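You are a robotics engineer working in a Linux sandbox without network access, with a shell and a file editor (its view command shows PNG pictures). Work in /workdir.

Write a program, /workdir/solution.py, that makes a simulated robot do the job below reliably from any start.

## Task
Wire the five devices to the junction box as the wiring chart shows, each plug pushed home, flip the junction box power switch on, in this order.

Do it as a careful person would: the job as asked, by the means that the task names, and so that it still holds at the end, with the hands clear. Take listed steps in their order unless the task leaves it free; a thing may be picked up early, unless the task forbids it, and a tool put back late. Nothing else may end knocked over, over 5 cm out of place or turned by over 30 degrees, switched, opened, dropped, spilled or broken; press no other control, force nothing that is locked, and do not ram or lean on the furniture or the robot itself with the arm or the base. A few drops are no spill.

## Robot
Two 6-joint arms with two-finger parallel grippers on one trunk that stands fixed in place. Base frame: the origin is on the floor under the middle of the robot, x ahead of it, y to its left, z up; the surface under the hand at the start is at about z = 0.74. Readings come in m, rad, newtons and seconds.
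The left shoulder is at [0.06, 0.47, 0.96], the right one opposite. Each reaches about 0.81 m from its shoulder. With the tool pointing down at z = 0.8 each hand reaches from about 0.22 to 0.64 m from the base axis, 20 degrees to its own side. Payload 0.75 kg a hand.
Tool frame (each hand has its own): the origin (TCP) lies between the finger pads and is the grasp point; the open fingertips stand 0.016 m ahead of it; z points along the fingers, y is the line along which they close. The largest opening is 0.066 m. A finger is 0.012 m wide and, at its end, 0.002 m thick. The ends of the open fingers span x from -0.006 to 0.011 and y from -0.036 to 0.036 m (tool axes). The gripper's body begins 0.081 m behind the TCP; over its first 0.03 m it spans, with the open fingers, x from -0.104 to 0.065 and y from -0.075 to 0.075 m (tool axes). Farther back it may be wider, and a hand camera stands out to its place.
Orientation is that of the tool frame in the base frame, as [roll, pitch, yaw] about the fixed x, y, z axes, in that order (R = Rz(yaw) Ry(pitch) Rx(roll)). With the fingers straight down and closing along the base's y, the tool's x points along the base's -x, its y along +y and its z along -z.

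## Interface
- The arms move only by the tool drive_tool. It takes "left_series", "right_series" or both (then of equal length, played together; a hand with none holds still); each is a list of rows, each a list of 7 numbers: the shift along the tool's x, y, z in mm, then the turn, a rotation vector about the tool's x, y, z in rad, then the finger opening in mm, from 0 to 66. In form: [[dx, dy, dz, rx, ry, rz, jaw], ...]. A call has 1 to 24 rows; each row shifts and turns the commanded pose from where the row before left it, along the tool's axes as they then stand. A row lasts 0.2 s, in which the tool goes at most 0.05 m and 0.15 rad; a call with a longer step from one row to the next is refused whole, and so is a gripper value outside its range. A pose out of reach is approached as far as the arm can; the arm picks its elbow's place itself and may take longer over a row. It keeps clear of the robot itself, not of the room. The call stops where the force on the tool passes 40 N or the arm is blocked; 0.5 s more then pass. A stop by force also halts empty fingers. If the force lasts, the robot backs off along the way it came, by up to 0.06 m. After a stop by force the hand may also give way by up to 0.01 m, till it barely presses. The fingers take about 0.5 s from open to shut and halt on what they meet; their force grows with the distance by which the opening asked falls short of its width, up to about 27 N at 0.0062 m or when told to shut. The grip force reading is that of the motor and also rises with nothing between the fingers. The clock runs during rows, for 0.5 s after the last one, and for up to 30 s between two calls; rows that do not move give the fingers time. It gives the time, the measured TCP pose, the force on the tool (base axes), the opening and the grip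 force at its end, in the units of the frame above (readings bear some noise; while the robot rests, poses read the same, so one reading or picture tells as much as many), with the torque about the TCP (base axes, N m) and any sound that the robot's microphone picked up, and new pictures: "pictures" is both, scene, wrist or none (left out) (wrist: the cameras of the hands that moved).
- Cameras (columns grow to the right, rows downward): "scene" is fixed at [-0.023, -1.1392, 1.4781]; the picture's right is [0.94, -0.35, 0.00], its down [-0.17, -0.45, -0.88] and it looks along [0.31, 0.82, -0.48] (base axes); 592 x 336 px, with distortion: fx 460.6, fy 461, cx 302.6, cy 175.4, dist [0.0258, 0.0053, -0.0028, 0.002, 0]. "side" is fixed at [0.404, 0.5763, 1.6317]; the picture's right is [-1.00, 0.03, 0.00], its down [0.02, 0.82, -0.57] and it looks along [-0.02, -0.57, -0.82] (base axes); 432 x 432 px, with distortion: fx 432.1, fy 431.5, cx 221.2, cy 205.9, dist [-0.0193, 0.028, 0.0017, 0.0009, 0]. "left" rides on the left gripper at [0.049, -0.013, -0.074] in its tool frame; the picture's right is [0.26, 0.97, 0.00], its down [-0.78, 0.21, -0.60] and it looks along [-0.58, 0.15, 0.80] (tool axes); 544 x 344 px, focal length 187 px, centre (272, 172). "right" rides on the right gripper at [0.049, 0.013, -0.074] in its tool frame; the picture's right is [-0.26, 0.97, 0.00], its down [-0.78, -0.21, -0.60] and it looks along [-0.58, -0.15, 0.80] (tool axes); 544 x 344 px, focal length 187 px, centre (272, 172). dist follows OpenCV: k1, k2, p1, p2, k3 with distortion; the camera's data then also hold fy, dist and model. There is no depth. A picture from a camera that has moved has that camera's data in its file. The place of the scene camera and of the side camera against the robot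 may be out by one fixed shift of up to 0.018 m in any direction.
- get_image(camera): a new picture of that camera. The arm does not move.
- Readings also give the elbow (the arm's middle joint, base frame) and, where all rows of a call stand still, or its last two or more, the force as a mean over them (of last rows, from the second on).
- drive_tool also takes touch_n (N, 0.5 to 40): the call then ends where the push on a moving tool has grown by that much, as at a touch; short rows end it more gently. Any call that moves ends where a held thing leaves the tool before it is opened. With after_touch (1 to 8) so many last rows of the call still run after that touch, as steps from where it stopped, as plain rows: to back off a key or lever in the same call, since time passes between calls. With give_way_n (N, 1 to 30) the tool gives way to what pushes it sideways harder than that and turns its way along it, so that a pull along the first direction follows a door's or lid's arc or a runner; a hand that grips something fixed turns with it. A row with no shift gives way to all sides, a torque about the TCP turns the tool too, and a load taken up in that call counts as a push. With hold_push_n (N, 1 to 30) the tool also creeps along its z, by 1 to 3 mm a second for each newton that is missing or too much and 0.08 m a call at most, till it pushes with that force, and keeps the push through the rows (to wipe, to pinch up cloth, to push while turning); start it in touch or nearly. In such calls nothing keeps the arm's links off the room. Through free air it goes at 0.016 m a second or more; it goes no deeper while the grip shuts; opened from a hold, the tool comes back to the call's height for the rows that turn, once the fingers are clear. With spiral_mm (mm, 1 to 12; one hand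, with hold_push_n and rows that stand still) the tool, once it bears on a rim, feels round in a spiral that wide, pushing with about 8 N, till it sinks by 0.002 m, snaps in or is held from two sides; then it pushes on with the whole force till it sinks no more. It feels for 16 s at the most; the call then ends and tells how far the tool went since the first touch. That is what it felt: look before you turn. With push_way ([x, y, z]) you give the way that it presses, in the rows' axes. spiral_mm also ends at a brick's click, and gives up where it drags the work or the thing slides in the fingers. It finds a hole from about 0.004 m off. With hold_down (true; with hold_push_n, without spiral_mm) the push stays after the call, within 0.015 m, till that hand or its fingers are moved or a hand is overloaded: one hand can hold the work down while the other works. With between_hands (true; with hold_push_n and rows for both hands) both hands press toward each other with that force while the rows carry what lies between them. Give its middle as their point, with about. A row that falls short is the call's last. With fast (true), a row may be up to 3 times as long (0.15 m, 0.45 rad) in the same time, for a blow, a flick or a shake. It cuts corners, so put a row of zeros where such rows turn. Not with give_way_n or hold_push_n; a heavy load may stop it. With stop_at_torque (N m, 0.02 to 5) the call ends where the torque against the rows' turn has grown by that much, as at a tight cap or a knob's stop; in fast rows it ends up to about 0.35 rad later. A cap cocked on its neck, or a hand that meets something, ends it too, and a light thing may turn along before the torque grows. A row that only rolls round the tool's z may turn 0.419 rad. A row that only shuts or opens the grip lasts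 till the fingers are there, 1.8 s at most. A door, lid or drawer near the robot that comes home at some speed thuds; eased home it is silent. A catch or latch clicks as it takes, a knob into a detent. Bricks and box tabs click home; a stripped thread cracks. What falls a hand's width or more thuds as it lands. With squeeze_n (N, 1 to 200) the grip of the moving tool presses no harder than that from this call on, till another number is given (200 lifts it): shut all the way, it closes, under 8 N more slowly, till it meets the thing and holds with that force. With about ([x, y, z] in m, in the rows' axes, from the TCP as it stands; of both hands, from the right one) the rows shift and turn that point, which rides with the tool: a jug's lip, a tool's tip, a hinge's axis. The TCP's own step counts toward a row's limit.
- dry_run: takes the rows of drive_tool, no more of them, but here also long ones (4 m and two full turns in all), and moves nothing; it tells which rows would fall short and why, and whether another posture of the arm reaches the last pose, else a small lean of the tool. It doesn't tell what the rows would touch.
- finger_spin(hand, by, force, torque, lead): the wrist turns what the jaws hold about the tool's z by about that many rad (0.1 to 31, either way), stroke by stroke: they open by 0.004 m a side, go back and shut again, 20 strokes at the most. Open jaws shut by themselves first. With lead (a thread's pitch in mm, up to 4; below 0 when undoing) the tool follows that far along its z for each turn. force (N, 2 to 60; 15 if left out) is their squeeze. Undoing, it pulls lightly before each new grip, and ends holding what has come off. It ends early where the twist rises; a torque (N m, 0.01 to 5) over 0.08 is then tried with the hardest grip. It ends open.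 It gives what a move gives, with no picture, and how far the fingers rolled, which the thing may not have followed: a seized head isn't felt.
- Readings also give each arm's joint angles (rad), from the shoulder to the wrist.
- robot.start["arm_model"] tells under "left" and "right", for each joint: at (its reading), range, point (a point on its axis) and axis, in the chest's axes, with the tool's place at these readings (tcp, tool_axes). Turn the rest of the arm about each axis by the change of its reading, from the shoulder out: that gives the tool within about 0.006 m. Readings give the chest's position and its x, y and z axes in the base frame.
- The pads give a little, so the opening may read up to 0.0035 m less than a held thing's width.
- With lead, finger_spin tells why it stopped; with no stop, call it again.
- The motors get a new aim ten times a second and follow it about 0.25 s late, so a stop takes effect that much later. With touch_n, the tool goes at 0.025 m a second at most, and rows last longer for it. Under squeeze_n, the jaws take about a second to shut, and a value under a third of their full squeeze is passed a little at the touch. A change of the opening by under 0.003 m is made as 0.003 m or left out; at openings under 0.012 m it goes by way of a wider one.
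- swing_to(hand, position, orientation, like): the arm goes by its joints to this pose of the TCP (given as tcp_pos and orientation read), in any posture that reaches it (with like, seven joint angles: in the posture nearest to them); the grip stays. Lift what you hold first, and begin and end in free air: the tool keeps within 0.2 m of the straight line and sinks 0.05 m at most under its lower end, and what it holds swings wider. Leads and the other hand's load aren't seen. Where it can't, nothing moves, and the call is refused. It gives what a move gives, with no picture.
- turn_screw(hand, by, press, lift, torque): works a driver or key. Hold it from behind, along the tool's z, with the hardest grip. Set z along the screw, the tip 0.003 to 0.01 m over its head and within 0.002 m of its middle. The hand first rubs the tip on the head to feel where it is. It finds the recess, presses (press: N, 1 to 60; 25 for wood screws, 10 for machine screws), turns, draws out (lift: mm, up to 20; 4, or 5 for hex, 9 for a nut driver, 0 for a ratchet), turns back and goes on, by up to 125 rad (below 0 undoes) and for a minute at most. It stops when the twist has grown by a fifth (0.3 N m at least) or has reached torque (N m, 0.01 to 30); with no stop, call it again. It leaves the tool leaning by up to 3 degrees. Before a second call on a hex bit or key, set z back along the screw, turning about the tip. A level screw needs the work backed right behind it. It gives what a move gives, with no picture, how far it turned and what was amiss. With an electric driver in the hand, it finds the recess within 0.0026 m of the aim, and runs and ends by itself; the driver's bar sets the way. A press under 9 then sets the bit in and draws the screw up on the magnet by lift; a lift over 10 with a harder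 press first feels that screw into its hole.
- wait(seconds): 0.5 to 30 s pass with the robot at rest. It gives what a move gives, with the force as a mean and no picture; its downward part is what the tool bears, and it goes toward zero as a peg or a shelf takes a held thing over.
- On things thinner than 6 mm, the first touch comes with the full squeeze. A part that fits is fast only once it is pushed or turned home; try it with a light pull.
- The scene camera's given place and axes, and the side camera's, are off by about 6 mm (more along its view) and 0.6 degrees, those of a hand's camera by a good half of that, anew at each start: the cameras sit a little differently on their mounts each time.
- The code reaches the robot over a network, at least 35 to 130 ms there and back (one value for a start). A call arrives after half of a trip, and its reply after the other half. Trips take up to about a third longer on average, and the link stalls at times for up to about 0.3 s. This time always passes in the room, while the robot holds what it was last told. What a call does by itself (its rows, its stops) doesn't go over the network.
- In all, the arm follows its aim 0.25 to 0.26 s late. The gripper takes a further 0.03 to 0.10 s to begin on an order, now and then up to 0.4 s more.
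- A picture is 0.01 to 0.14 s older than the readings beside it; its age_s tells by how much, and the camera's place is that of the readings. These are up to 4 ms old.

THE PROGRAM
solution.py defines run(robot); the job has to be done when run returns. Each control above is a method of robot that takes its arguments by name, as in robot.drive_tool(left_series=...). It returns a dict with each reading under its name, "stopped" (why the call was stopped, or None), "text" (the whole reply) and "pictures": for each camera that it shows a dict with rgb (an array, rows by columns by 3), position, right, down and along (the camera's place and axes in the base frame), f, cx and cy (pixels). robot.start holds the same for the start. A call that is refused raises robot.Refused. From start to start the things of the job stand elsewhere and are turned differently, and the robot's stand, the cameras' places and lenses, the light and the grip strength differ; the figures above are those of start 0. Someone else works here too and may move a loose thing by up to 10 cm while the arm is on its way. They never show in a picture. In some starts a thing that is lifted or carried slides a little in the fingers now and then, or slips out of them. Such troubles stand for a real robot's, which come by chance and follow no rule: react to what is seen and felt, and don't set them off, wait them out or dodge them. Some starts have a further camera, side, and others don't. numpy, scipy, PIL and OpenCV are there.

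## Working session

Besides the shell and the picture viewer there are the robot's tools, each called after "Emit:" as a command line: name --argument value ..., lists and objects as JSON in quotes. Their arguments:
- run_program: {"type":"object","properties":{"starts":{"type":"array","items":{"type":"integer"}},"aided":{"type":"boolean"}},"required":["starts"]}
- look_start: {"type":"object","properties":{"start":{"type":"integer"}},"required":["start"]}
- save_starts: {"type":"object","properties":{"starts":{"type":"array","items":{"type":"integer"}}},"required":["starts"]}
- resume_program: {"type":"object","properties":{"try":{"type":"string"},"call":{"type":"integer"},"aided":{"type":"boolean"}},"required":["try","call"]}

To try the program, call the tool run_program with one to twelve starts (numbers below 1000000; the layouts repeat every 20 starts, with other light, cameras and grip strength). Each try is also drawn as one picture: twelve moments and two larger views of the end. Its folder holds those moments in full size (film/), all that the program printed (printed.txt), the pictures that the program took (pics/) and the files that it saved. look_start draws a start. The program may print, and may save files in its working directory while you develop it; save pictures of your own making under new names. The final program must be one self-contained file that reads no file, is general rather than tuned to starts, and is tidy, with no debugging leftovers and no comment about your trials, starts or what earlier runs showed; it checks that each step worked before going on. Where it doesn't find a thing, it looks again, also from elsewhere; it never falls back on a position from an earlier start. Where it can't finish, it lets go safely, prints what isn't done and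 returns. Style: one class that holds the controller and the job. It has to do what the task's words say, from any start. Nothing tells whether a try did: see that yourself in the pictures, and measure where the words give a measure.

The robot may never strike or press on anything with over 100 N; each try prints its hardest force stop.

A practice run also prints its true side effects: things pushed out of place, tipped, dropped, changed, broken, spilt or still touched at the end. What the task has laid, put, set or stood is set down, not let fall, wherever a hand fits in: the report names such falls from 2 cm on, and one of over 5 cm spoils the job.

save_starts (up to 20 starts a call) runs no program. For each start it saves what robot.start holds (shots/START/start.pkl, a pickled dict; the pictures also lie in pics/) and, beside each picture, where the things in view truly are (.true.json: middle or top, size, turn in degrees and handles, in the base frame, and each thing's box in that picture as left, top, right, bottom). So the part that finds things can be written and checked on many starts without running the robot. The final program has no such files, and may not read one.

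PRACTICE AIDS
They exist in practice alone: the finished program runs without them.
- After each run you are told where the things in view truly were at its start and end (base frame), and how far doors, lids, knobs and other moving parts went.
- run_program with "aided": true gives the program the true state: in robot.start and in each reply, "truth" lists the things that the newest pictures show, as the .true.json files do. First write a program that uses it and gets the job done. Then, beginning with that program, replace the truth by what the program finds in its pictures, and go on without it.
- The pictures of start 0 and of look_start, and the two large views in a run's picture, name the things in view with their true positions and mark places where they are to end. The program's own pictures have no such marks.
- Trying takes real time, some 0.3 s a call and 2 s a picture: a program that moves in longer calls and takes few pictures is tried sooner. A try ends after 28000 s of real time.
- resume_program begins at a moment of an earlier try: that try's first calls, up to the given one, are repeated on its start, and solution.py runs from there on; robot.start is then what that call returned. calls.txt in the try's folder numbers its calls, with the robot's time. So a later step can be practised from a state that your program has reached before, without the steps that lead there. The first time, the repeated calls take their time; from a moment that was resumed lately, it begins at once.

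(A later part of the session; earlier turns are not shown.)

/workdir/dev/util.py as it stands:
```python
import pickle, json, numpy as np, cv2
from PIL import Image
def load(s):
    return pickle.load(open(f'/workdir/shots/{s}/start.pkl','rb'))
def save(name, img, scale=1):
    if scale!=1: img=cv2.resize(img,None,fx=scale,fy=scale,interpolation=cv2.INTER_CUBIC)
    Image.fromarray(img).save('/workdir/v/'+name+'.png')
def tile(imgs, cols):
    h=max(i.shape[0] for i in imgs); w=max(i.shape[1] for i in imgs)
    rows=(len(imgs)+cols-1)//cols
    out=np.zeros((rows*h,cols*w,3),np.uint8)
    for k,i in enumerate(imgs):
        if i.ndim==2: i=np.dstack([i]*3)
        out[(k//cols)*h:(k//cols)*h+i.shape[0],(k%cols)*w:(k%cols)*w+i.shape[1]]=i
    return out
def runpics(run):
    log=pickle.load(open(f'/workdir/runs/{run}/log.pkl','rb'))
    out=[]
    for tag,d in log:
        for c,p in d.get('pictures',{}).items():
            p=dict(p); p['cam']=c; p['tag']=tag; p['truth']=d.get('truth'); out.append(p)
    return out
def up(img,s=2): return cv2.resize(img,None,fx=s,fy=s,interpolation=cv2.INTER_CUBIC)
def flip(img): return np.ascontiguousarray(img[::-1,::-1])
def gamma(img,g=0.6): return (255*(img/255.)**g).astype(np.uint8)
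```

```bash
cd /workdir; cat src/a_geom.py src/c_zhand.py src/e_setup.py src/f_survey.py src/c_wires.py
```

```text
import heapq
import itertools
from types import SimpleNamespace as Thing

import cv2
import numpy as np
from scipy.spatial.transform import Rotation

HANDS = ("left", "right")
JOINTS = [0, 1, 3, 4, 5, 6]
X, Y, Z = np.eye(3)

# The panel's frame (mm): the origin is on the bench under socket X3, x points into the sockets, z up.
SOCKET_Z = 46.0
SOCKETS = {
    "light barrier": (205.4, "yellow", (15, 45, 130)),
    "gripper valve": (138.3, "black", (70, 40, 15)),
    "X1": (72.0, "yellow", (20, 26, 32)),
    "X2": (36.0, "yellow", (20, 26, 32)),
    "X3": (0.0, "yellow", (20, 26, 32)),
    "X4": (-36.0, "black", (20, 26, 32)),
    "X5": (-72.0, "black", (20, 26, 32)),
    "cylinder switch": (-138.3, "yellow", (20, 26, 32)),
    "pressure switch": (-205.4, "yellow", (10, 75, 115)),
    "signal lamp": (-270.5, "black", (130, 135, 135)),
}
CHART = {"X1": "cylinder switch", "X2": "light barrier", "X3": "pressure switch",
         "X4": "signal lamp", "X5": "gripper valve"}
PARTNER = {**CHART, **{device: port for port, device in CHART.items()}}
HOLE_RADIUS = {"yellow": 4.2, "black": 5.7}
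BOX_TOP = 76.2
ROCKER_END = np.array([36.0, -40.0, 85.0])
POWER_LAMP = np.array([47.0, -76.5, 78.5])


# ---------------------------------------------------------------- geometry

def unit(v):
    return v / np.maximum(np.linalg.norm(v, axis=-1, keepdims=True), 1e-12)


def rotation(vector):
    return cv2.Rodrigues(np.asarray(vector, float))[0]


def rotation_vector(matrix):
    return Rotation.from_matrix(matrix).as_rotvec()


def attitude(yaw=0.0, pitch=0.0, roll=0.0):
    """Tool axes: fingers down, leaned ahead by pitch, rolled about the heading, turned by yaw (degrees)."""
    return Rotation.from_euler("yxz", [-pitch, roll, yaw], degrees=True).as_matrix() @ np.diag([-1.0, 1.0, -1.0])


def forward(arm, q):
    """Tool place and axes, and a point and the direction of each joint's axis (base frame)."""
    turn, shift, points, axes = np.eye(3), np.zeros(3), [], []
    for point, axis, angle in zip(arm.points, arm.axes, q - arm.at):
        points.append(turn @ point + shift)
        axes.append(turn @ axis)
        turn = turn @ rotation(axis * angle)
        shift = points[-1] - turn @ point
    return turn @ arm.tcp + shift, turn @ arm.tool, np.array(points), np.array(axes)


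def jacobian(place, points, axes):
    return np.vstack([np.cross(axes, place - points).T, axes.T])


def inverse(arm, place, axes, q):
    """Joint angles near q that put the tool at this pose (base frame), or None."""
    q = np.array(q, float)
    for _ in range(40):
        p, r, points, directions = forward(arm, q)
        error = np.r_[(place - p) / 300, rotation_vector(axes @ r.T)]
        if np.abs(error).max() < 2e-6:
            return q
        j = jacobian(p, points, directions) / np.array([300, 300, 300, 1, 1, 1])[:, None]
        step = np.linalg.solve(j.T @ j + 1e-6 * np.eye(6), j.T @ error)
        q += step * min(1.0, 0.4 / np.abs(step).max())
        q[2] = max(q[2], 0.02)
    return None


def project(view, points):
    q = (np.asarray(points, float) - view.place) @ view.axes
    return q[..., :2] / np.maximum(q[..., 2:], 1e-3) * view.f + view.centre


def rays(view, pixels):
    q = (np.asarray(pixels, float) - view.centre) / view.f
    return unit(np.concatenate([q, np.ones_like(q[..., :1])], -1) @ view.axes.T)


def on_level(view, pixels, height):
    r = rays(view, pixels)
    return view.place + r * (height - view.place[2]) / r[..., 2:]


def pixel_gradient(view, points):
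    """How the pixels of these points change with the points' coordinates."""
    q = (points - view.place) @ view.axes
    g = np.zeros(q.shape[:-1] + (2, 3))
    g[..., 0, 0] = g[..., 1, 1] = view.f / q[..., 2]
    g[..., 2] = -view.f * q[..., :2] / q[..., 2:] ** 2
    return g @ view.axes.T


def sample(image, pixels, border=0.0):
    flat = np.asarray(pixels, np.float32)
    flat = flat.reshape(-1, flat.shape[-2], 2)
    out = cv2.remap(image, flat, None, cv2.INTER_LINEAR, borderValue=(border,) * 4)
    return out.reshape(np.shape(pixels)[:-1] + image.shape[2:])


def peak(score):
    """The best value of a score map and its place (column, row) to a fraction of a cell."""
    row, column = np.unravel_index(np.argmax(score), score.shape)
    place = np.array([column, row], float)
    for k, line, i in ((0, score[row], column), (1, score[:, column], row)):
        if 0 < i < len(line) - 1:
            place[k] += 0.5 * (line[i - 1] - line[i + 1]) / min(line[i - 1] - 2 * line[i] + line[i + 1], -1e-9)
    return float(score[row, column]), place



# ---------------------------------------------------------------- room for the hand

# The panel's parts and the chart, as opposite corners.
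FIXTURES = np.array([[(-5, -324, -50), (135, 265, 7)], [(-6, -305, 0), (0, 240, 29)], [(0, -295, 0), (134, 226, 120)],
                     [(140, -250, 0), (300, 250, 280)]], float)
FINGERTIP, FINGER_FRONT = np.array([(8.3, 0, 16), (-2.3, 0, 16)])  # the corners of the fingers' ends
HAND_BLOCKS = [((-38, -78, -100), (25, 78, -74)), ((40, -36, -95), (65, 36, -70)), ((-105, -26, -138), (-38, 26, -97))]


def hand_points(gap):
    """Points all over the hand (tool frame)."""
    shares = np.linspace(0, 1, 7)[:, None]
    points = [a + shares * (b - a) for side, part in itertools.product((1, -1), FINGER_PARTS)
              for a, b in itertools.combinations(finger_corners(part, side, gap), 2)]
    points += [np.array(list(itertools.product(*np.linspace(low, high, 6).T))) for low, high in HAND_BLOCKS]
    return np.concatenate(points)


def clearance(points, seated):
    """How near the points come to the panel and to the plugs in these sockets."""
    beyond = np.maximum(FIXTURES[:, None, 0] - points, points - FIXTURES[:, None, 1])
    nearest = np.linalg.norm(np.maximum(beyond, 0), axis=-1).min()
    for y, kind, _ in map(SOCKETS.get, seated):
        for length, radius in ((20, RADII[kind][2]), (40, 3.0)):
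            axis = np.clip(points, (HOME - length, y, SOCKET_Z), (0, y, SOCKET_Z))
            nearest = min(nearest, np.linalg.norm(points - axis, axis=1).min() - radius)
    return nearest


def plug_axes(pose):
    return rotation(pose[3] * Z) @ rotation(-pose[4] * Y)


def hold_for(kind, pitch, yaw=0, back=0):
    """The tool's place and axes in the frame of a plug that it has taken off the bench at this pitch and yaw."""
    lean = np.radians(pitch)
    reach = 16 * np.cos(lean) + max(8.3 * np.sin(lean), -2.3 * np.sin(lean)) + 0.5
    return np.array([-1 - back - 16 * np.sin(lean) * np.cos(np.radians(yaw)), 0, reach - RADII[kind][1]]), attitude(yaw, pitch)


def tool_at(hold, pose, roll=0.0):
    """The tool's pose when the held plug has this pose and is rolled about its axis (degrees)."""
    axes = plug_axes(pose) @ rotation(np.radians(roll) * X)
    return np.asarray(pose[:3], float) + axes @ hold[0], axes @ hold[1]


def raised(pose, height):
    return pose[0] + height * Z, pose[1]


def ahead(pose, length):
    return pose[0] + length * X, pose[1]

    # ------------------------------------------------------------ finding the panel

    def rest_pose(self, arm):
        return self.to_panel(np.array([270.0, 440.0 * arm.side, 1010.0]), attitude(0, 10))

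    def reachable(self, arm, place, yaw, pitch):
        """A pose near this one that the arm reaches, rolled toward its shoulder if need be."""
        for back, roll in itertools.product(range(0, 300, 25), (0, 12, 24)):
            pose = np.array(place, float) + back * arm.side * Y, attitude(yaw, pitch, -roll * arm.side)
            if self.joints_for(arm, *pose) is not None:
                return pose
        return self.rest_pose(arm)

    def find_panel(self):
        """Finds the panel and calibrates both arms on it."""
        for arm in self.arms:
            self.swing(arm, *self.to_base(*self.rest_pose(arm)))
        for arm in self.arms:
            views = [self.look(arm)]
            for x, y, z, pitch in ((430, 90, 950, 20), (400, 0, 940, 25), (430, 170, 930, 20), (380, -60, 980, 10)):
                self.move(arm, self.reachable(arm, self.to_panel(np.array([x, y * arm.side + 40, z]), Z)[0], 0, pitch))
                views.append(self.look(arm))
                self.calibrate_mount(views)
                found = self.acquire(self.place_view(views[-1]))
                if found:
                    break
            else:
                return False
            if not self.sightings:
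                self.origin = found[2]
            self.sightings.append((views[-1], *found[:2]))
            self.calibrate(3)
            self.calibrate()
            for x, y, z, yaw, pitch in ((-45, 40, 150, 12, 22), (-45, -20, 95, 0, 35), (-45, 70, 85, -15, 35),
                                        (-45, 190, 85, 0, 30), (-45, 200, 150, -25, 20), (-60, 200, 250, 15, 0)):
                self.move(arm, self.reachable(arm, (x, y * arm.side, z), yaw * arm.side, pitch))
                views.append(self.look(arm))
                self.sightings.append((views[-1], *self.sight_marks(views[-1], 9)))
                self.calibrate()
            self.calibrate_mount(views)
            self.calibrate()
            self.move(arm, self.rest_pose(arm))
        self.sightings = [(view, *self.sight_marks(view, 3)) for view, _, _ in self.sightings]
        self.calibrate()
        return True

    # ------------------------------------------------------------ looking over the bench

    def take_over(self, arm):
        """Sends the other arm out of the way."""
        for other in self.arms:
            if other is not arm and np.linalg.norm(self.pose(other)[0] - self.rest_pose(other)[0]) > 30:
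                self.travel(other, *self.rest_pose(other))

    def travel(self, arm, place, axes):
        """Takes an empty hand to this pose, above everything on the bench."""
        arm.trim = np.zeros(3)
        if arm.astray:
            self.move(arm, raised(self.pose(arm), max(TRAVEL_HEIGHT - self.pose(arm)[0][2], 5)))
            self.regain_aim(arm)
        here, now = self.pose(arm)
        height = max(TRAVEL_HEIGHT, min(here[2], place[2]))
        up, over = ([(np.r_[p[:2], height], r)] * bool(p[2] < height - 5) for p, r in ((here, now), (place, axes)))
        for way in (up + over, up + [self.rest_pose(arm)] + over):
            if self.path(arm, way + [(place, axes)], 35.0):
                return self.move(arm, *way, (place, axes))
        self.move(arm, (here + 60 * Z, now))
        self.swing(arm, *self.to_base(*self.rest_pose(arm)))
        return self.move(arm, *over, (place, axes))

    def lookouts(self):
        """Poses that look down on the bench, each with the cells that it shows well."""
        found = []
        for arm in self.arms:
            view = self.in_hand(next(v for v, _, _ in self.sightings if v.arm is arm))
            blind = finger_mask(view, 66.0, 14)
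            blind[:14] = blind[-14:] = blind[:, :14] = blind[:, -14:] = 1
            for x, y, z, pitch in itertools.product((-190, -130, -70, -10), range(-480, 481, 60), (170, 230), (-25, -12, 0)):
                place, axes = np.array([x, y, z], float), attitude(0, pitch) @ rotation(np.radians(15) * arm.side * Z)
                if self.joints_for(arm, place, axes) is not None:
                    there = Thing(**{**vars(view), "place": place + axes @ view.place, "axes": axes @ view.axes})
                    steep = unit(there.place - BENCH_CELLS)[:, 2] > 0.72
                    shown = steep & (sample(blind, project(there, BENCH_CELLS), 1.0) < 0.5)
                    found.append(Thing(arm=arm, pose=(place, axes), shown=shown))
        return found

    def survey(self, wanted, share=0.97, shun=()):
        """Takes as few pictures as show the wanted cells of the bench, from other posts than those to shun."""
        self.posts = self.posts or self.lookouts()
        posts = [post for post in self.posts
                 if all(np.linalg.norm(post.pose[0] - view.post.pose[0]) > 70 or post.arm is not view.arm for view in shun)]
        left = wanted & np.any([post.shown for post in posts], axis=0)
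        chosen, enough = [], (1 - share) * left.sum()
        while left.sum() > enough:
            chosen.append(max(posts, key=lambda post: (post.shown & left).sum()))
            left &= ~chosen[-1].shown
        views = []
        for arm in sorted(self.arms, key=lambda a: a.side * self.to_base(*self.pose(a))[0][1]):
            for post in sorted((p for p in chosen if p.arm is arm), key=lambda p: arm.side * p.pose[0][1] * (-1 if views else 1)):
                self.take_over(arm)
                arm.jaw = 66.0
                self.travel(arm, *post.pose)
                views.append(self.look_at_bench(arm))
                views[-1].post = post
        return views

    def look_at_bench(self, arm):
        """A view with its colour maps, in which the fingers and the seated plugs are blanked out."""
        view = self.look(arm)
        view.maps = colour_maps(view, self.hidden(view))
        for name in self.seated:
            paint_out(view, seated_plug(name), (0, 0, 0, 0))
        view.soft = cv2.GaussianBlur(view.maps, (0, 0), 0.6)
        return view

    def find_leads(self):
        """The leads that still have a loose plug; None where the plugs seen don't match the empty sockets."""
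        wanted = np.ones(len(BENCH_CELLS), bool)
        if self.leads:
            known = np.concatenate([np.linspace(lead.plugs[0].pose[:2], lead.plugs[1].pose[:2], 9) for lead in self.leads]
                                   + [lead.path[:, :2] for lead in self.leads if lead.path is not None])
            wanted = np.linalg.norm(BENCH_CELLS[:, None, :2] - known, axis=-1).min(1) < 75
        views = []
        for attempt in range(3):
            views += self.survey(wanted | (attempt > 0), shun=views)
            plugs = sorted(find_plugs(views), key=lambda plug: -plug.score)
            found = {kind: [plug for plug in plugs if plug.kind == kind] for kind in KINDS}
            if any(plug.score > 0.72 for kind in KINDS for plug in found[kind][self.empty_sockets(kind):]):
                self.doubt = bool(self.check_seats())
            if all(len(found[kind]) >= self.empty_sockets(kind) for kind in KINDS):
                self.views, self.leads = views, []
                for kind in KINDS:
                    begun = [seated_plug(name) for name in self.seated
                             if SOCKETS[name][1] == kind and PARTNER[name] not in self.seated]
                    self.leads += pair_up(views, begun + found[kind][:self.empty_sockets(kind)])
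                return self.leads
        return None

    def empty_sockets(self, kind):
        return sum(name not in self.seated for name in SOCKETS if SOCKETS[name][1] == kind)

    def check_seats(self):
        """Looks at the seated plugs; those that aren't there any more are struck off. Gives the gaps of those that stand out."""
        unseen, proud, self.doubt = set(self.seated), {}, False
        for arm, y in itertools.product(self.arms, (170, 36, -36, -140, -240, 100, -200)):
            pose = self.reachable(arm, (-45, y, 125), 0, 25)
            if abs(pose[0][1] - y) > 80 or not any(abs(SOCKETS[name][0] - pose[0][1]) < 110 for name in unseen):
                continue
            self.take_over(arm)
            arm.jaw = 66.0
            self.travel(arm, *pose)
            view = self.look(arm)
            for name in sorted(unseen):
                seen = seat_gap(view, name, self.hidden(view))
                if seen:
                    unseen.remove(name)
                    if seen[0] < 0.5:
                        self.seated.remove(name)
                    elif seen[1] > 3:
                        proud[name] = seen[1]
        return proud


# ---------------------------------------------------------------- cables

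CABLE_LENGTH = 324.0
CABLE_STEP = 6.0


def colours_at(views, points):
    """The colour maps at these points, mostly from the view that looks straight down on them; 0 where unseen."""
    total = 0.0
    for view in views:
        steep = np.maximum(unit(view.place - points)[..., 2:], 0)
        total = total + sample(view.soft, project(view, points)) * steep ** 16
    return total / (total.sum(-1, keepdims=True) + 1e-4)


def trace_cable(views, plug, other):
    """The cable's likeliest path from one plug to the other, and how well it fits the views."""
    tail, end = (p.pose[:3] - 24 * direction(*p.pose[3:]) for p in (plug, other))
    turns = np.array([-0.36, -0.24, -0.15, -0.07, 0, 0.07, 0.15, 0.24, 0.36])
    paths, headings, scores = tail[None, None], np.array([plug.pose[3] + np.pi]), np.zeros(1)
    best = 0.0, None
    for count in range(1, int(CABLE_LENGTH / CABLE_STEP) + 2):
        left = CABLE_LENGTH - count * CABLE_STEP
        headings = headings[:, None] + turns
        points = paths[:, -1:] + CABLE_STEP * direction(headings)
        points[..., 2] = 2.5 + (tail[2] - 2.5) * (1 + np.cos(np.pi * min(count * CABLE_STEP / 230, 1))) / 2
        seen = colours_at(views, points)
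        if plug.kind == "black":
            seen *= on_bench(points)[..., None]
        gain = seen[..., 1 + KINDS.index(plug.kind)] + 0.55 * (1 - seen.sum(-1)) - 3 * turns ** 2
        scores, points, headings = (scores[:, None] + gain).ravel(), points.reshape(-1, 3), headings.ravel()
        lead = np.clip(left / 3, 0, 35)
        span = np.linalg.norm((points + lead * (direction(headings) + direction(other.pose[3])) - end)[:, :2], axis=1)
        short = np.maximum(span + 2 * lead - max(left, 0) - 2, 0)
        if short.min() > 15:
            break
        order = np.argsort(0.25 * short - scores)
        cells = (np.c_[points[:, :2] / 3, headings / 0.18].round() @ (1e6, 1e3, 1))[order]
        keep = order[np.sort(np.unique(cells, return_index=True)[1])[:450]]
        paths = np.concatenate([paths[keep // len(turns)], points[keep, None]], 1)
        headings, scores = headings[keep], scores[keep]
        if left < 20:
            fits = scores / count - 0.01 * span[keep] - 0.2 * (1 - np.cos(headings - other.pose[3]))
            best = max(best, (fits.max(), paths[fits.argmax()]), key=lambda b: b[0])
    return best


def pair_up(views, plugs):
    """Joins plugs of one kind into the leads whose cables fit the views best; a lead's seated or right plug is its first."""
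    plugs = sorted(plugs, key=lambda plug: (not plug.socket, plug.pose[1]))
    links = {(i, k): trace_cable(views, plugs[i], plugs[k])
             for i, k in itertools.combinations(range(len(plugs)), 2) if not plugs[k].socket}
    choices = [chosen for chosen in itertools.combinations(links, len(plugs) // 2) if len(set(sum(chosen, ()))) == 2 * len(chosen)]
    return [Thing(kind=plugs[i].kind, plugs=[plugs[i], plugs[k]], fit=links[i, k][0], path=links[i, k][1])
            for i, k in max(choices, key=lambda chosen: sum(links[key][0] for key in chosen), default=())]


def lies_on(views, upper, lower):
    """Whether the first lead's cable crosses over the second's. Of two alike, the nearer one is taken to be on top."""
    if upper is lower or upper.path is None or lower.path is None:
        return False
    yellow, black = (np.linspace(lead.path[:-1], lead.path[1:], 6, False, axis=1).reshape(-1, 3)
                     for lead in sorted((upper, lower), key=lambda lead: KINDS.index(lead.kind)))
    apart = np.linalg.norm(yellow[:, None, :2] - black[None, :, :2], axis=-1).min(1)
    if apart.min() > 2.5:
        return False
    if upper.kind == lower.kind:
        return upper.path[:, 0].mean() < lower.path[:, 0].mean()
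    stretch = np.abs(np.arange(len(apart)) - apart.argmin()) < 24
    across = unit(np.cross(np.gradient(yellow, axis=0), Z))
    points = (yellow[:, None] + np.arange(-6, 6.1)[:, None] * across[:, None])[stretch]
    view = max(views, key=lambda v: sample(v.maps, project(v, points)).sum(-1).min() * unit(v.place - points[0, 0])[2])
    rgb = sample(view.rgb, project(view, points)).astype(float)
    amount = np.maximum(rgb[..., :2].mean(-1) - rgb[..., 2], 0).sum(1)
    return (amount.min() > 0.6 * np.percentile(amount, 75)) == (upper.kind == "yellow")
```

```bash
cd /workdir; cat dev/hooks.py dev/e15.py dev/mk.sh dev/bad.sh dev/lg.sh dev/q3.py dev/pl.py dev/tr.py; ls runs | tail -30; df -h /workdir | tail -1
```

```text
import pickle, time, sys, traceback
np.set_printoptions(precision=1, suppress=True, linewidth=170, floatmode='maxprec')
def ip(pose): return '(%.0f,%.0f,%.0f h%.0f r%.0f)' % (*pose[:3], (np.degrees(pose[3]) + 180) % 360 - 180, np.degrees(pose[4]))
class Dev(Wiring):
    def __init__(self, robot):
        self.all = []; self.trace = []; self.O = None; self.calls = 0; self.marks_ = {}; self.logf = None
        super().__init__(robot)
    def log(self, *a):
        with open('log.txt', 'a') as f: print('%5.0f #%d' % (self.reply['t'], self.calls), *a, file=f)
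    def look(self, arm, *a, **k):
        v = super().look(arm, *a, **k); self.calls += 1; self.all.append(v); v.t = self.reply['t']; v.n = len(self.all) - 1; v.seated = set(self.seated); v.tag = sys._getframe(1).f_code.co_name
        if v.tag == 'look_at_bench': v.tag = sys._getframe(2).f_code.co_name
        self.all[-1] = Thing(**{k: x for k, x in vars(v).items() if k not in ('tone', 'picture')})
        return v
    def take_readings(self, reply):
        super().take_readings(reply); self.calls += reply is not self.robot.start
        self.trace.append(dict(t=reply['t'], n=self.calls, text=reply['text'], q=[a.q.copy() for a in self.arms], F=[a.force for a in self.arms], gap=[a.gap for a in self.arms], aims=[getattr(a,'aim',None) for a in self.arms], jaws=[a.jaw for a in self.arms], seated=set(self.seated), nv=len(self.all)))
        heard = reply['text'].partition('heard:')[2].split('\n')[0]
        if reply.get('stopped') or (heard and heard.strip() not in ('snap', 'click')): self.log('   !!', sys._getframe(3).f_code.co_name, (reply.get('stopped') or '')[:130], heard)
    def dump(self, name='state.pkl'):
        arms = self.arms
        V = [Thing(**{k: x for k, x in vars(v).items() if k not in ('tone', 'picture', 'maps', 'soft', 'post')}) for v in self.all]
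        pickle.dump(dict(views=V, arms=arms, origin=self.origin, heading=self.heading, trace=self.trace, sight=[(v.n, a, b) for v, a, b in self.sightings], marks=self.marks_), open(name, 'wb'))
    def mark(self):
        self.marks_[self.calls] = dict(seated=set(self.seated), aims=[a.aim for a in self.arms], jaws=[a.jaw for a in self.arms], n=len(self.all))
    def restore(self, name):
        S = pickle.load(open(name, 'rb')); self.arms = S['arms']; self.origin = S['origin']; self.heading = S['heading']
        for n, _, _ in S['sight']: S['views'][n].tone = tone(S['views'][n].rgb)
        self.all = list(S['views']); self.sightings = [(S['views'][n], a, b) for n, a, b in S['sight']]
        return S
    def report(self):
        e = np.concatenate([np.linalg.norm(project(v, a) - b, axis=1) for v, a, b in self.sightings if len(a)])
        self.log('calibrated', np.percentile(e, [50, 90, 99]).round(2).tolist(), self.origin)
    def truth(self, cam='scene'):
        if 'truth' not in self.robot.start: return []
        d = self.robot.get_image(camera=cam); self.calls += 1; T = d['truth']; T = T['things'] if isinstance(T, dict) else T
        sw = [t for t in T if 'switch' in t['name']]
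        if sw: self.O = 1000 * np.array(sw[0]['pivot']) - [46, -40, 79]
        return [np.r_[1000 * np.array(t['centre']) - self.O, np.radians(t['yaw'] + 90), np.radians(t['tilt'] - 90)] for t in T if 'plug' in t['name']] if self.O is not None else []
    def held(self, arm, tag):
        T = self.truth(); p, R = self.pose(arm)
        if T:
            q = min(T, key=lambda q: np.linalg.norm(q[:3] - p)); self.log('   ', tag, ip(q), 'in hand', R.T @ (q[:3] - p), 'gap %.1f' % arm.gap)
    def find_leads(self):
        self.mark(); n = len(self.all); L = super().find_leads()
        self.log('survey', len(self.all) - n, 'views', L and ['%s %s %s %.2f' % (l.kind[0], l.plugs[0].socket or ip(l.plugs[0].pose), ip(l.plugs[1].pose), l.fit) for l in L], 'min %.2f' % min([p.score for l in L or [] for p in l.plugs] + [1]))
        return L
    def connect(self, plug, name):
        self.log('CONNECT', name, ip(plug.pose)); ok = super().connect(plug, name)
        if not ok: self.log('   FAILED', name)
        return ok
    def take(self, arm, plug, hold, *a):
        h = super().take(arm, plug, hold, *a); self.log('    take', arm.hand, '%.0f' % np.degrees(np.arcsin(hold[1][0, 2])), 'flip' * bool(hold[1][0, 0] > 0), None if h is None else h[0], 'tcp', self.pose(arm)[0], 'gap %.1f' % arm.gap, 'F', arm.force)
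        if h is not None: self.held(arm, 'taken')
        return h
    def lay_down(self, arm, plug, hold, spot):
        self.log('    LAY', spot is None or ip(spot)); return super().lay_down(arm, plug, hold, spot)
    def shift(self, plug, spot=None, name=None):
        self.log('STAGE' if name else 'CLEAR', ip(plug.pose)); ok = super().shift(plug, spot, name)
        if not ok: self.log('   FAILED shift')
        return ok
    def line_up(self, arm, mouth):
        n = self.calls; ok = super().line_up(arm, mouth); self.lined = (self.calls - n, self.pose(arm)[0] - mouth[0]); self.mouth = mouth[0]; self.held(arm, 'before'); self.look(arm); self.shoves = []
        if not ok: self.log('    MISS line_up', *self.lined)
        return ok
    def shove(self, arm, axes, force):
        ok = super().shove(arm, axes, force); d = self.pose(arm)[0] - self.mouth; self.shoves.append('%d:%.1f' % (force, d[0]) + ('/%.0f' % d[2] if abs(d[2]) > 0.9 else '')); return ok
    def rock(self, arm, axes, rise):
        self.shoves.append('r%+d' % rise); return super().rock(arm, axes, rise)
    def enter(self, arm, mouth):
        t = super().enter(arm, mouth)
        if t is None: self.log('    MISS', *self.lined, *self.shoves, self.pose(arm)[0] - mouth[0])
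        else: self.shoves.insert(0, 'n%d t%.1f' % (self.lined[0], t - mouth[0][0]))
        return t
    def work_home(self, arm, *a):
        ok = super().work_home(arm, *a); self.log('    push', *self.shoves, 'SNAP' * ok); self.shoves = []
        if not ok: self.held(arm, 'STUCK')
        return ok
    def press_switch(self):
        k = self.calls; ok = super().press_switch(); self.log('switch', self.calls - k, ok); return ok
    def drag(self, plug):
        n = self.calls; super().drag(plug); self.log('    DRAG', self.calls - n)
    def reseat(self, name, gap):
        self.log('RESEAT', name, gap); super().reseat(name, gap)
    def find_panel(self):
        ok = super().find_panel()
        if ok: self.report()
        return ok
    def check_seats(self):
        s = set(self.seated); n = len(self.all); r = super().check_seats(); self.log('seats', len(self.all) - n, 'views; lost', s - self.seated, 'proud', r); return r
    def say(self, arm, tag=''):
        p, R = self.pose(arm)
        extra = [l for l in self.reply['text'].split('\n') if not l.startswith(('left', 'right', 'chest', 't:'))]
        self.log(tag, p, Rotation.from_matrix(R @ np.diag([-1., 1, -1])).as_euler('yxz', degrees=True), 'F', arm.force, 'gap', arm.gap, self.reply['stopped'], extra)
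def resume(robot, run, call, name='state.pkl'):
    w = Dev.__new__(Dev); w.robot = robot; w.marks = landmarks(); w.trace = []; w.heard = ''; w.doubt = False; w.clearings = 0; w.posts = []; w.views = []; w.leads = []; w.setbacks = 0; w.O = None; w.marks_ = {}; w.calls = call
    S = w.restore('/workdir/runs/%s/%s' % (run, name)); m = S['marks'].get(call) or [dict(t, n=t['nv']) for t in S['trace'] if t['n'] == call][0]; w.seated = m['seated']; w.all = w.all[:m['n']]
    for a, aim, jaw in zip(w.arms, m['aims'], m['jaws']): a.aim, a.jaw, a.trim, a.astray = aim, jaw, np.zeros(3), False
    w.take_readings(robot.start)
    return w
def run(robot):
    w = Dev(robot); t0 = time.time()
    try: w.run()
    except Exception: w.log(traceback.format_exc()); print('EXCEPTION')
    w.log('END', sorted(set(SOCKETS) - w.seated), 'real %.0f' % (time.time() - t0), [ip(q) for q in w.truth() if abs(q[0] + 14) > 1.5 or q[2] < 40])
    w.dump()
#!/bin/bash
cd /workdir; cat src/*.py dev/hooks.py dev/$1.py > solution.py; python3 -m py_compile solution.py
#!/bin/bash
# only the notable lines: bad.sh run...
for r in "$@"; do echo "== $r"; grep -E "!!|FAILED|MISS|STUCK|STAGE|DRAG|RESEAT|END|views None|lost \{|proud \{.[A-Za-z]| r[+-][0-9]+ [0-9]+:|switch [0-9]+ False|Error" /workdir/runs/$r/log.txt | cut -c1-130 | tr -s ' '; done
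#!/bin/bash
# compact view of logs: lg.sh run...
for r in "$@"; do echo "== $r"; grep -v -E "survey|taken|before" /workdir/runs/$r/log.txt | cut -c1-170 | tr -s ' '; done
from lib import *
# usage: run t0 t1 [tags]  -> tile of views
w=reload(sys.argv[1]); t0,t1=map(float,sys.argv[2:4]); tags=sys.argv[4].split(',') if len(sys.argv)>4 else None
V=[v for v in w.all if t0<=v.t<=t1 and (not tags or v.tag in tags)]; ims=[]
s=1.5 if len(V)<=4 else 1
for v in V:
    im=flip(up(gamma(v.rgb,0.7),s)); cv2.putText(im,'%d %s %.0f'%(v.n,v.tag,v.t),(5,20),0,0.6,(255,0,0),2); ims.append(im)
save('q',tile(ims,2 if len(V)<=4 else 3))
from lib import *
import time
out=pickle.load(open('layouts.pkl','rb'))
for s,(L,rel,O) in out.items():
    w,V,P=survey_run(s); [setattr(a,"rest",a.at.copy()) for a in w.arms]; t0=time.time(); above=set(rel); txt=[]
    for l in L: l.plugs.sort(key=lambda p:p.pose[1])
    for i,a in enumerate(L):
        for k,b in enumerate(L):
            if a.kind==b.kind and lies_on(V,a,b): above.add((i,k))
    ids=list(range(5)); w.seated=set()
    while ids and len(txt)<12:
        LL=[L[i] for i in ids]; n,goal=plan_work(LL,{(ids.index(a),ids.index(b)) for a,b in above},set(CHART)-w.seated,[w.lanes_for(l) for l in LL]); i=ids[n]
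        bad='!'*any(b==i for a,b in above); above={r for r in above if i not in r}
        if isinstance(goal,str):
            ids.remove(i); w.seated|={goal,CHART[goal]}; bad+='#'*any(under_arch([p.pose for p in L[k].plugs],goal).any() for k in ids); txt.append('%d:%s%s'%(i,goal,bad))
        else:
            txt.append('%d(%.0f>%.0f)%s'%(i,np.mean([p.pose[1] for p in L[i].plugs]),goal.middle,bad))
            for p,q in zip(L[i].plugs,goal.poses): p.pose=q
            L[i].path=np.array([(-260,goal.middle-66,0),(-260,goal.middle+66,0)])
    print(s,*txt,'%.0fs'%(time.time()-t0))
# how the second plug moved while the first was carried
import re,sys,glob
for f in sorted(glob.glob('/workdir/runs/%s/log.txt'%sys.argv[1])):
    L=open(f).read().split('\n'); S=[i for i,l in enumerate(L) if ' survey ' in l]
    for a,b in zip(S,S[1:]):
        m=re.search(r'(CONNECT ([a-zA-Z0-9 ]+)|CLEAR) (\(.*\))',L[a+1])
        if not m: continue
        lead=[x for x in re.findall(r"'(.*?)'",L[a]) if m[3] in x]
        if not lead or lead[0].count('(')<2: continue
        other=[p for p in re.findall(r'\(.*?\)',lead[0]) if p!=m[3]][0]
        lay=[re.search(r'\(.*?\)',l)[0] for l in L[a:b] if 'LAY (' in l]
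        xy=lambda p:list(map(float,re.findall(r'-?\d+',p)[:2])); 
        if m[2] and not lay: c=[re.search(r'\(.*?\)',x)[0] for x in re.findall(r"'(.*?)'",L[b]) if m[2] in x]
        else:
            c=[x for x in re.findall(r"'(.*?)'",L[b]) if x[0]==lead[0][0] and x.count('(')==2] if lay else []
            d=lambda p:sum((u-v)**2 for u,v in zip(xy(p),xy(lay[0])))
            c=[max(min((re.findall(r'\(.*?\)',x) for x in c),key=lambda ps:min(map(d,ps))),key=d)] if c else []
        if c and sum((u-v)**2 for u,v in zip(xy(c[0]),xy(other)))>15**2: print(f[-10:-8],xy(m[3]),'>',xy(lay[0]) if lay else m[2],'| other',other,'>',c[0])
017_start37
017_start38
017_start39
018_start20
018_start21
019_start20
020_start20
020_start21
021_start20
022_start20
023_start21
024_start21
025_start21
026_start21
027_start21
028_start20
028_start22
028_start23
028_start24
028_start25
028_start26
028_start27
028_start28
028_start29
028_start30
029_start20
029_start24
029_start25
029_start29
029_start30
/dev/vda        252G  4.2G   77G   6% /
```

```bash
cd /workdir; dev/lg.sh 029_start29 029_start25 | cut -c1-150; cat dev/lib.py
```

```text
== 029_start29
 37 #34 calibrated [0.29, 0.62, 1.02] [471.1 -2.3 741.6]
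 51 #47 CLEAR (-127,-218,8 h-4 r0)
 68 #55 take right 0 [-0.7 -0. 7.5] tcp [-128.2 -220. 15.7] gap 14.8 F [-3.3 -4.5 13.2]
 68 #56 LAY (-160,-450,8 h0 r0)
 92 #72 CLEAR (-79,-70,7 h1 r0)
 105 #79 take right 20 [-5.6 -0. 11. ] tcp [-84.3 -70.5 18. ] gap 11.9 F [-2.6 -3.4 3.1]
 105 #80 LAY (-160,-130,7 h0 r0)
 125 #97 CLEAR (-84,41,7 h9 r0)
 139 #104 take left 20 [-5.1 -0. 10.6] tcp [-89.6 39.4 17.6] gap 11.9 F [-0.9 2.7 2.1]
 139 #105 LAY (-160,-30,7 h0 r0)
 158 #122 CLEAR (-65,102,8 h-21 r0)
 175 #130 take left 20 [-5.9 -0. 9.6] tcp [-71.7 102.5 17.8] gap 14.8 F [-2.1 2.4 3.8]
 175 #131 LAY (-160,170,8 h0 r0)
 194 #148 CLEAR (-107,-5,8 h-17 r0)
 208 #155 take right 20 [-4.6 0. 9.7] tcp [-112.1 -4.5 17.9] gap 14.8 F [-0.7 -3.1 0.9]
 208 #156 LAY (-160,70,8 h0 r0)
 228 #173 seats 0 views; lost set() proud {}
 228 #173 CONNECT cylinder switch (-158,-137,7 h-6 r0)
 245 #181 take right 20 [-6. 0. 10.8] tcp [-164.4 -136.2 17.8] gap 11.9 F [-0.7 -1.5 3.7]
 257 #193 push n2 t0.5 4:2.5 8:4.0 13:6.7 18:8.7 SNAP
 271 #207 CONNECT X1 (-146,-14,7 h43 r0)
 283 #214 take left 20 [-7. -0. 9.9] tcp [-151. -22.5 16.9] gap 11.9 F [ 0.2 -0.1 5.9]
 298 #227 push n2 t-0.7 4:-0.6 8:2.6 13:4.6 18:9.2 SNAP
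 312 #241 CONNECT gripper valve (-159,175,8 h5 r0)
 329 #249 take left 20 [-7. -0. 9.1] tcp [-167. 174.1 17.3] gap 15.1 F [-1.5 2.3 3.4]
 344 #264 push n2 t-0.6 4:0.4 8:0.9 13:2.7 18:3.8 22:4.1 26:8.0 SNAP
 366 #281 seats 2 views; lost set() proud {}
 366 #281 CONNECT X5 (-239,-220,8 h-11 r0)
 373 #284 take right 20 None tcp [-245. -218.4 115.8] gap 0.0 F [0.8 0.3 0. ]
 373 #284 FAILED X5
 384 #295 CONNECT X5 (-139,40,8 h-33 r0)
 394 #302 take left 20 [-5.3 -0. 8.9] tcp [-144.4 41.3 17.1] gap 15.1 F [-1. 2.3 3.2]
 413 #318 push n6 t-2.4 4:-0.7 8:1.9/-2 13:2.2/-3 18:2.5 22:8.2 SNAP
 428 #332 CONNECT X3 (-50,-183,7 h-2 r0)
 440 #339 take right 20 [-5.3 -0. 11.2] tcp [ -54.8 -183.6 18.2] gap 11.9 F [-2. -2.6 3.4]
 454 #352 push n2 t1.5 4:3.4 8:4.4 13:5.7 18:8.9/-1 SNAP
 472 #368 seats 2 views; lost set() proud {}
 472 #368 CONNECT pressure switch (-89,-227,7 h-57 r0)
 485 #376 take right 20 [-6.2 0. 11.4] tcp [ -90.8 -222.4 18.4] gap 12.2 F [-1.6 -2.5 4.5]
 504 #393 push n6 t-0.7 4:0.9/-1 8:2.7/-1 13:4.1/-1 18:5.2/-1 22:9.6 SNAP
 519 #407 CONNECT X2 (-83,262,7 h-27 r0)
 530 #414 take left 20 [-4.7 0. 11. ] tcp [-86.9 266.1 18. ] gap 11.9 F [-3.6 3.4 7.5]
 544 #426 push n2 t-0.5 4:0.3 8:1.9/-1 13:6.1 SNAP
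 557 #438 CONNECT light barrier (-98,208,7 h36 r0)
 569 #446 take left 20 [-5.8 -0. 10.9] tcp [-101.9 202.6 17.9] gap 12.2 F [-1.9 2.7 3.2]
 586 #462 push n4 t-0.3 4:1.3 8:2.9 13:3.8 18:4.2 22:5.3 26:9.0 SNAP
 600 #474 CONNECT X4 (-230,-246,8 h46 r0)
 600 #474 STAGE (-230,-246,8 h46 r0)
 608 #479 take right 10 None tcp [-232.8 -248.3 44. ] gap 22.9 F [0.8 0.5 0.9]
 608 #479 FAILED shift
 608 #479 FAILED X4
 613 #483 CONNECT X4 (-233,-248,8 h49 r0)
 613 #483 STAGE (-233,-248,8 h49 r0)
 620 #488 take right 10 None tcp [-232.1 -250. 43.4] gap 20.0 F [0.8 0.3 1. ]
 620 #488 FAILED shift
 620 #488 FAILED X4
 625 #492 CONNECT X4 (-232,-247,8 h51 r0)
 625 #492 STAGE (-232,-247,8 h51 r0)
 639 #502 take right 10 None tcp [-236.5 -254.4 113.6] gap 22.3 F [-0.7 -0.1 -0.7]
 639 #502 FAILED shift
 639 #502 FAILED X4
 643 #506 CONNECT X4 (-231,-250,8 h49 r0)
 643 #506 STAGE (-231,-250,8 h49 r0)
 658 #516 take right 10 None tcp [-234.3 -251.4 114.1] gap 22.0 F [-1.3 -0.8 -1.1]
 658 #516 FAILED shift
 658 #516 FAILED X4
 662 #520 CONNECT X4 (-233,-248,8 h51 r0)
 662 #520 STAGE (-233,-248,8 h51 r0)
 676 #530 take right 10 None tcp [-232.7 -252.2 113.9] gap 22.0 F [ 0.2 -0.8 -2.1]
 676 #530 FAILED shift
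 676 #530 FAILED X4
 681 #534 CONNECT X4 (-234,-249,8 h51 r0)
 681 #534 STAGE (-234,-249,8 h51 r0)
 695 #544 take right 10 None tcp [-233.3 -251.4 116.1] gap 22.0 F [-1.2 0.5 -1.8]
 695 #544 FAILED shift
 695 #544 FAILED X4
 699 #548 CONNECT X4 (-236,-248,8 h53 r0)
 699 #548 STAGE (-236,-248,8 h53 r0)
 713 #558 take right 10 None tcp [-238.8 -254.8 111.3] gap 22.3 F [-0.7 -0.2 -1.3]
 713 #558 FAILED shift
 713 #558 FAILED X4
 722 #565 seats 3 views; lost set() proud {}
 727 #567 END ['X4', 'signal lamp'] real 1004 ['(-233,-248,12 h40 r18)', '(-159,-447,8 h-5 r0)']
== 029_start25
 40 #34 calibrated [0.41, 0.84, 2.07] [473. 142.3 739.6]
 57 #47 CLEAR (-55,421,7 h34 r0)
 75 #55 take left 20 [-3.8 0. 11.3] tcp [-58.8 423.7 18.3] gap 11.8 F [-5.1 -1. 9.6]
 75 #56 LAY (-160,490,7 h0 r0)
 102 #74 CLEAR (-70,360,7 h13 r0)
 118 #81 take left 10 [-4.2 -0. 10.4] tcp [-73.6 362.1 17.4] gap 11.8 F [-5.8 -1.7 9.6]
 118 #82 LAY (-160,390,7 h0 r0)
 143 #102 CLEAR (-63,133,8 h-10 r0)
 158 #109 take left 10 [-2.7 0. 9.2] tcp [-65. 133.1 17.4] gap 14.8 F [-5.3 3.4 8.8]
 158 #110 LAY (-160,330,8 h0 r0)
 185 #128 CLEAR (-120,64,11 h-48 r20)
 201 #135 take left 0 [-0.5 -0. 7.7] tcp [-124.8 70.7 15.9] gap 14.8 F [-3.1 3.7 8.6]
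 201 #136 LAY (-160,230,8 h0 r0)
 222 #153 CLEAR (-115,100,7 h21 r0)
 242 #161 take left 20 [-6.8 -0. 11.1] tcp [-120. 96.3 18.1] gap 11.8 F [-4.5 2.2 9.1]
 242 #162 LAY (-160,170,7 h0 r0)
 263 #179 CLEAR (-112,-38,7 h-27 r0)
 284 #187 take left 20 [-3.6 -0. 11. ] tcp [-116.1 -37.4 18. ] gap 12.2 F [-1.2 2. 4.2]
 284 #188 LAY (-160,70,7 h0 r0)
 306 #205 CONNECT X4 (-152,-2,8 h29 r0)
 325 #213 take left 20 [-5.7 -0. 9.8] tcp [-155.7 -4.9 18. ] gap 14.8 F [-2. 3.9 6.6]
 346 #231 push n6 t0.1 4:0.9 8:2.0 13:3.4 18:4.4 22:5.6 26:8.9 SNAP
 360 #245 CONNECT signal lamp (-79,-117,8 h1 r0)
 375 #252 take right 20 [-4.5 0. 11.3] tcp [ -81.3 -113.2 19.5] gap 15.2 F [-2.8 -4.2 3.9]
 394 #269 push n4 t2.2 4:3.6 8:4.5 13:6.0 18:6.7 22:9.1 26:11.2 SNAP
 409 #283 CONNECT cylinder switch (-157,70,7 h3 r0)
 424 #290 take left 20 [-4.8 -0. 11.2] tcp [-161.1 67.3 18.2] gap 11.8 F [-4.9 4.6 12. ]
 444 #307 push n6 t0.3 4:2.0 8:2.9 13:3.9 18:6.8 22:8.3 SNAP
 458 #319 CONNECT X1 (-158,92,7 h78 r0)
 474 #327 take left 20 [-6.9 -0. 10.9] tcp [-158.6 87.2 17.9] gap 12.2 F [-4.3 3.2 8.8]
 495 #344 push n4 t1.1 4:2.1 8:2.8 13:3.6 18:4.6 22:7.9 SNAP
 510 #358 CONNECT X5 (-162,228,8 h3 r0)
 527 #366 !! take stopped in row 1 (left hand): the force on the tool passed its limit at 53 N (the readings are from after the stop); the commanded 
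 527 #366 take left 20 [-5.4 0. 10.3] tcp [-167. 229. 18.5] gap 15.2 F [-2.7 0.6 3.6]
 548 #383 push n4 t0.7 4:2.7 8:4.5 13:5.8 18:6.5 22:10.1 SNAP
 562 #395 CONNECT gripper valve (-163,153,8 h76 r0)
 577 #403 take left 20 [-6.6 -0. 9.9] tcp [-166.8 148.4 18.1] gap 15.2 F [-3.4 3.5 11.1]
 601 #422 push n4 t1.1 4:2.4 8:3.8 13:4.3 18:5.1 22:6.0 26:8.1 r-4 26:10.1/1 SNAP
 617 #436 CONNECT X3 (-82,-301,7 h3 r0)
 617 #436 STAGE (-82,-301,7 h3 r0)
 632 #443 take right 20 [-4.2 0. 12.3] tcp [ -82.7 -297.6 19.3] gap 11.8 F [-3.5 -1.9 5.6]
 632 #444 LAY (-170,-220,7 h0 r0)
 651 #457 CONNECT X3 (-168,-219,7 h28 r0)
 651 #457 STAGE (-168,-219,7 h28 r0)
 665 #465 take right 20 [-3.9 0. 12.2] tcp [-170.7 -218.6 19.2] gap 11.8 F [-1.7 -3.2 5.1]
 665 #466 LAY (-170,-175,7 h0 r0)
 686 #481 CONNECT X3 (-168,-177,10 h20 r2)
 698 #488 take left 20 [-7.3 -0. 10.2] tcp [-174.3 -179.8 17.2] gap 11.8 F [-1.2 2.6 2.9]
 713 #500 push n2 t-2.3 4:-2.1 8:1.6 13:3.3 18:5.1 22:7.6 SNAP
 726 #510 CONNECT pressure switch (-144,-241,7 h-74 r0)
 739 #517 take right 20 [-7.4 0. 12.5] tcp [-140.8 -231.3 19.5] gap 11.8 F [-1. -3.6 6.2]
 762 #535 push n4 t2.7 4:4.2 8:6.0 13:7.0 18:7.9 22:8.3 26:12.6 SNAP
 775 #545 CONNECT X2 (-159,389,7 h2 r0)
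 779 #547 take left 20 None tcp [-165.8 387.4 114.6] gap 0.0 F [ 1.1 -0.7 1.1]
 779 #547 FAILED X2
 783 #551 CONNECT X2 (-158,388,7 h2 r0)
 786 #553 take left 20 None tcp [-165.3 386.3 114.5] gap 0.0 F [-0.3 -0.1 0.6]
 786 #553 FAILED X2
 790 #557 CONNECT X2 (-159,389,7 h2 r0)
 793 #559 take left 20 None tcp [-165.1 388. 115.4] gap 0.0 F [-0.2 -1.5 0.9]
 793 #559 FAILED X2
 797 #563 CONNECT X2 (-158,389,7 h2 r0)
 800 #565 take left 20 None tcp [-165.3 387.9 114.1] gap 0.0 F [0.5 0.5 0.6]
 800 #565 FAILED X2
 804 #569 CONNECT X2 (-159,389,7 h2 r0)
 807 #571 take left 20 None tcp [-166.7 389.4 114.5] gap 0.0 F [0.2 0.5 0.3]
 807 #571 FAILED X2
 811 #575 CONNECT X2 (-158,388,7 h2 r0)
 814 #577 take left 20 None tcp [-164.3 387.4 114. ] gap 0.0 F [-0.4 0.3 1.1]
 814 #577 FAILED X2
 817 #581 CONNECT X2 (-158,389,7 h2 r0)
 820 #583 take left 20 None tcp [-164.8 387.4 114.9] gap 0.0 F [ 0.2 -0.1 -0.3]
 820 #583 FAILED X2
 829 #591 seats 4 views; lost set() proud {}
 833 #593 END ['X2', 'light barrier'] real 1148 ['(-154,494,7 h2 r0)', '(-157,389,7 h2 r0)']
from util import *
import glob
exec(''.join(open(f).read() for f in sorted(glob.glob('/workdir/src/*.py')))+open('/workdir/dev/hooks.py').read())
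def reload(run,name='state.pkl'):
    r=Thing(start=load(int(run.split('start')[1])%20)); w=Dev(r); w.S=w.restore(f'/workdir/runs/{run}/{name}'); return w
def layout(s):
    T=json.load(open(f'/workdir/shots/{s}/pics/000_scene.true.json'))
    import os
    best=None
    for cam in ('side','scene','left','right'):
        f=f'/workdir/shots/{s}/pics/000_{cam}.true.json'
        if os.path.exists(f):
            T=json.load(open(f)); T=T['things'] if isinstance(T,dict) else T
            if best is None or len(T)>len(best): best=T
    return best
def survey_run(s):
    run=('016' if s<30 else '017')+'_start%d'%s
    w=reload(run); n,T=pickle.load(open(f'/workdir/runs/{run}/truth.pkl','rb'))
    T=layout(s%20); sw=[t for t in T if 'switch' in t['name']][0]; O=1000*np.array(sw['pivot'])-[46,-40,79]
    P=[(t['name'][0],1000*np.array(t['centre'])-O,(t['yaw']+90+180)%360-180) for t in T if 'plug' in t['name']]
    return w,w.all[n:],P
```

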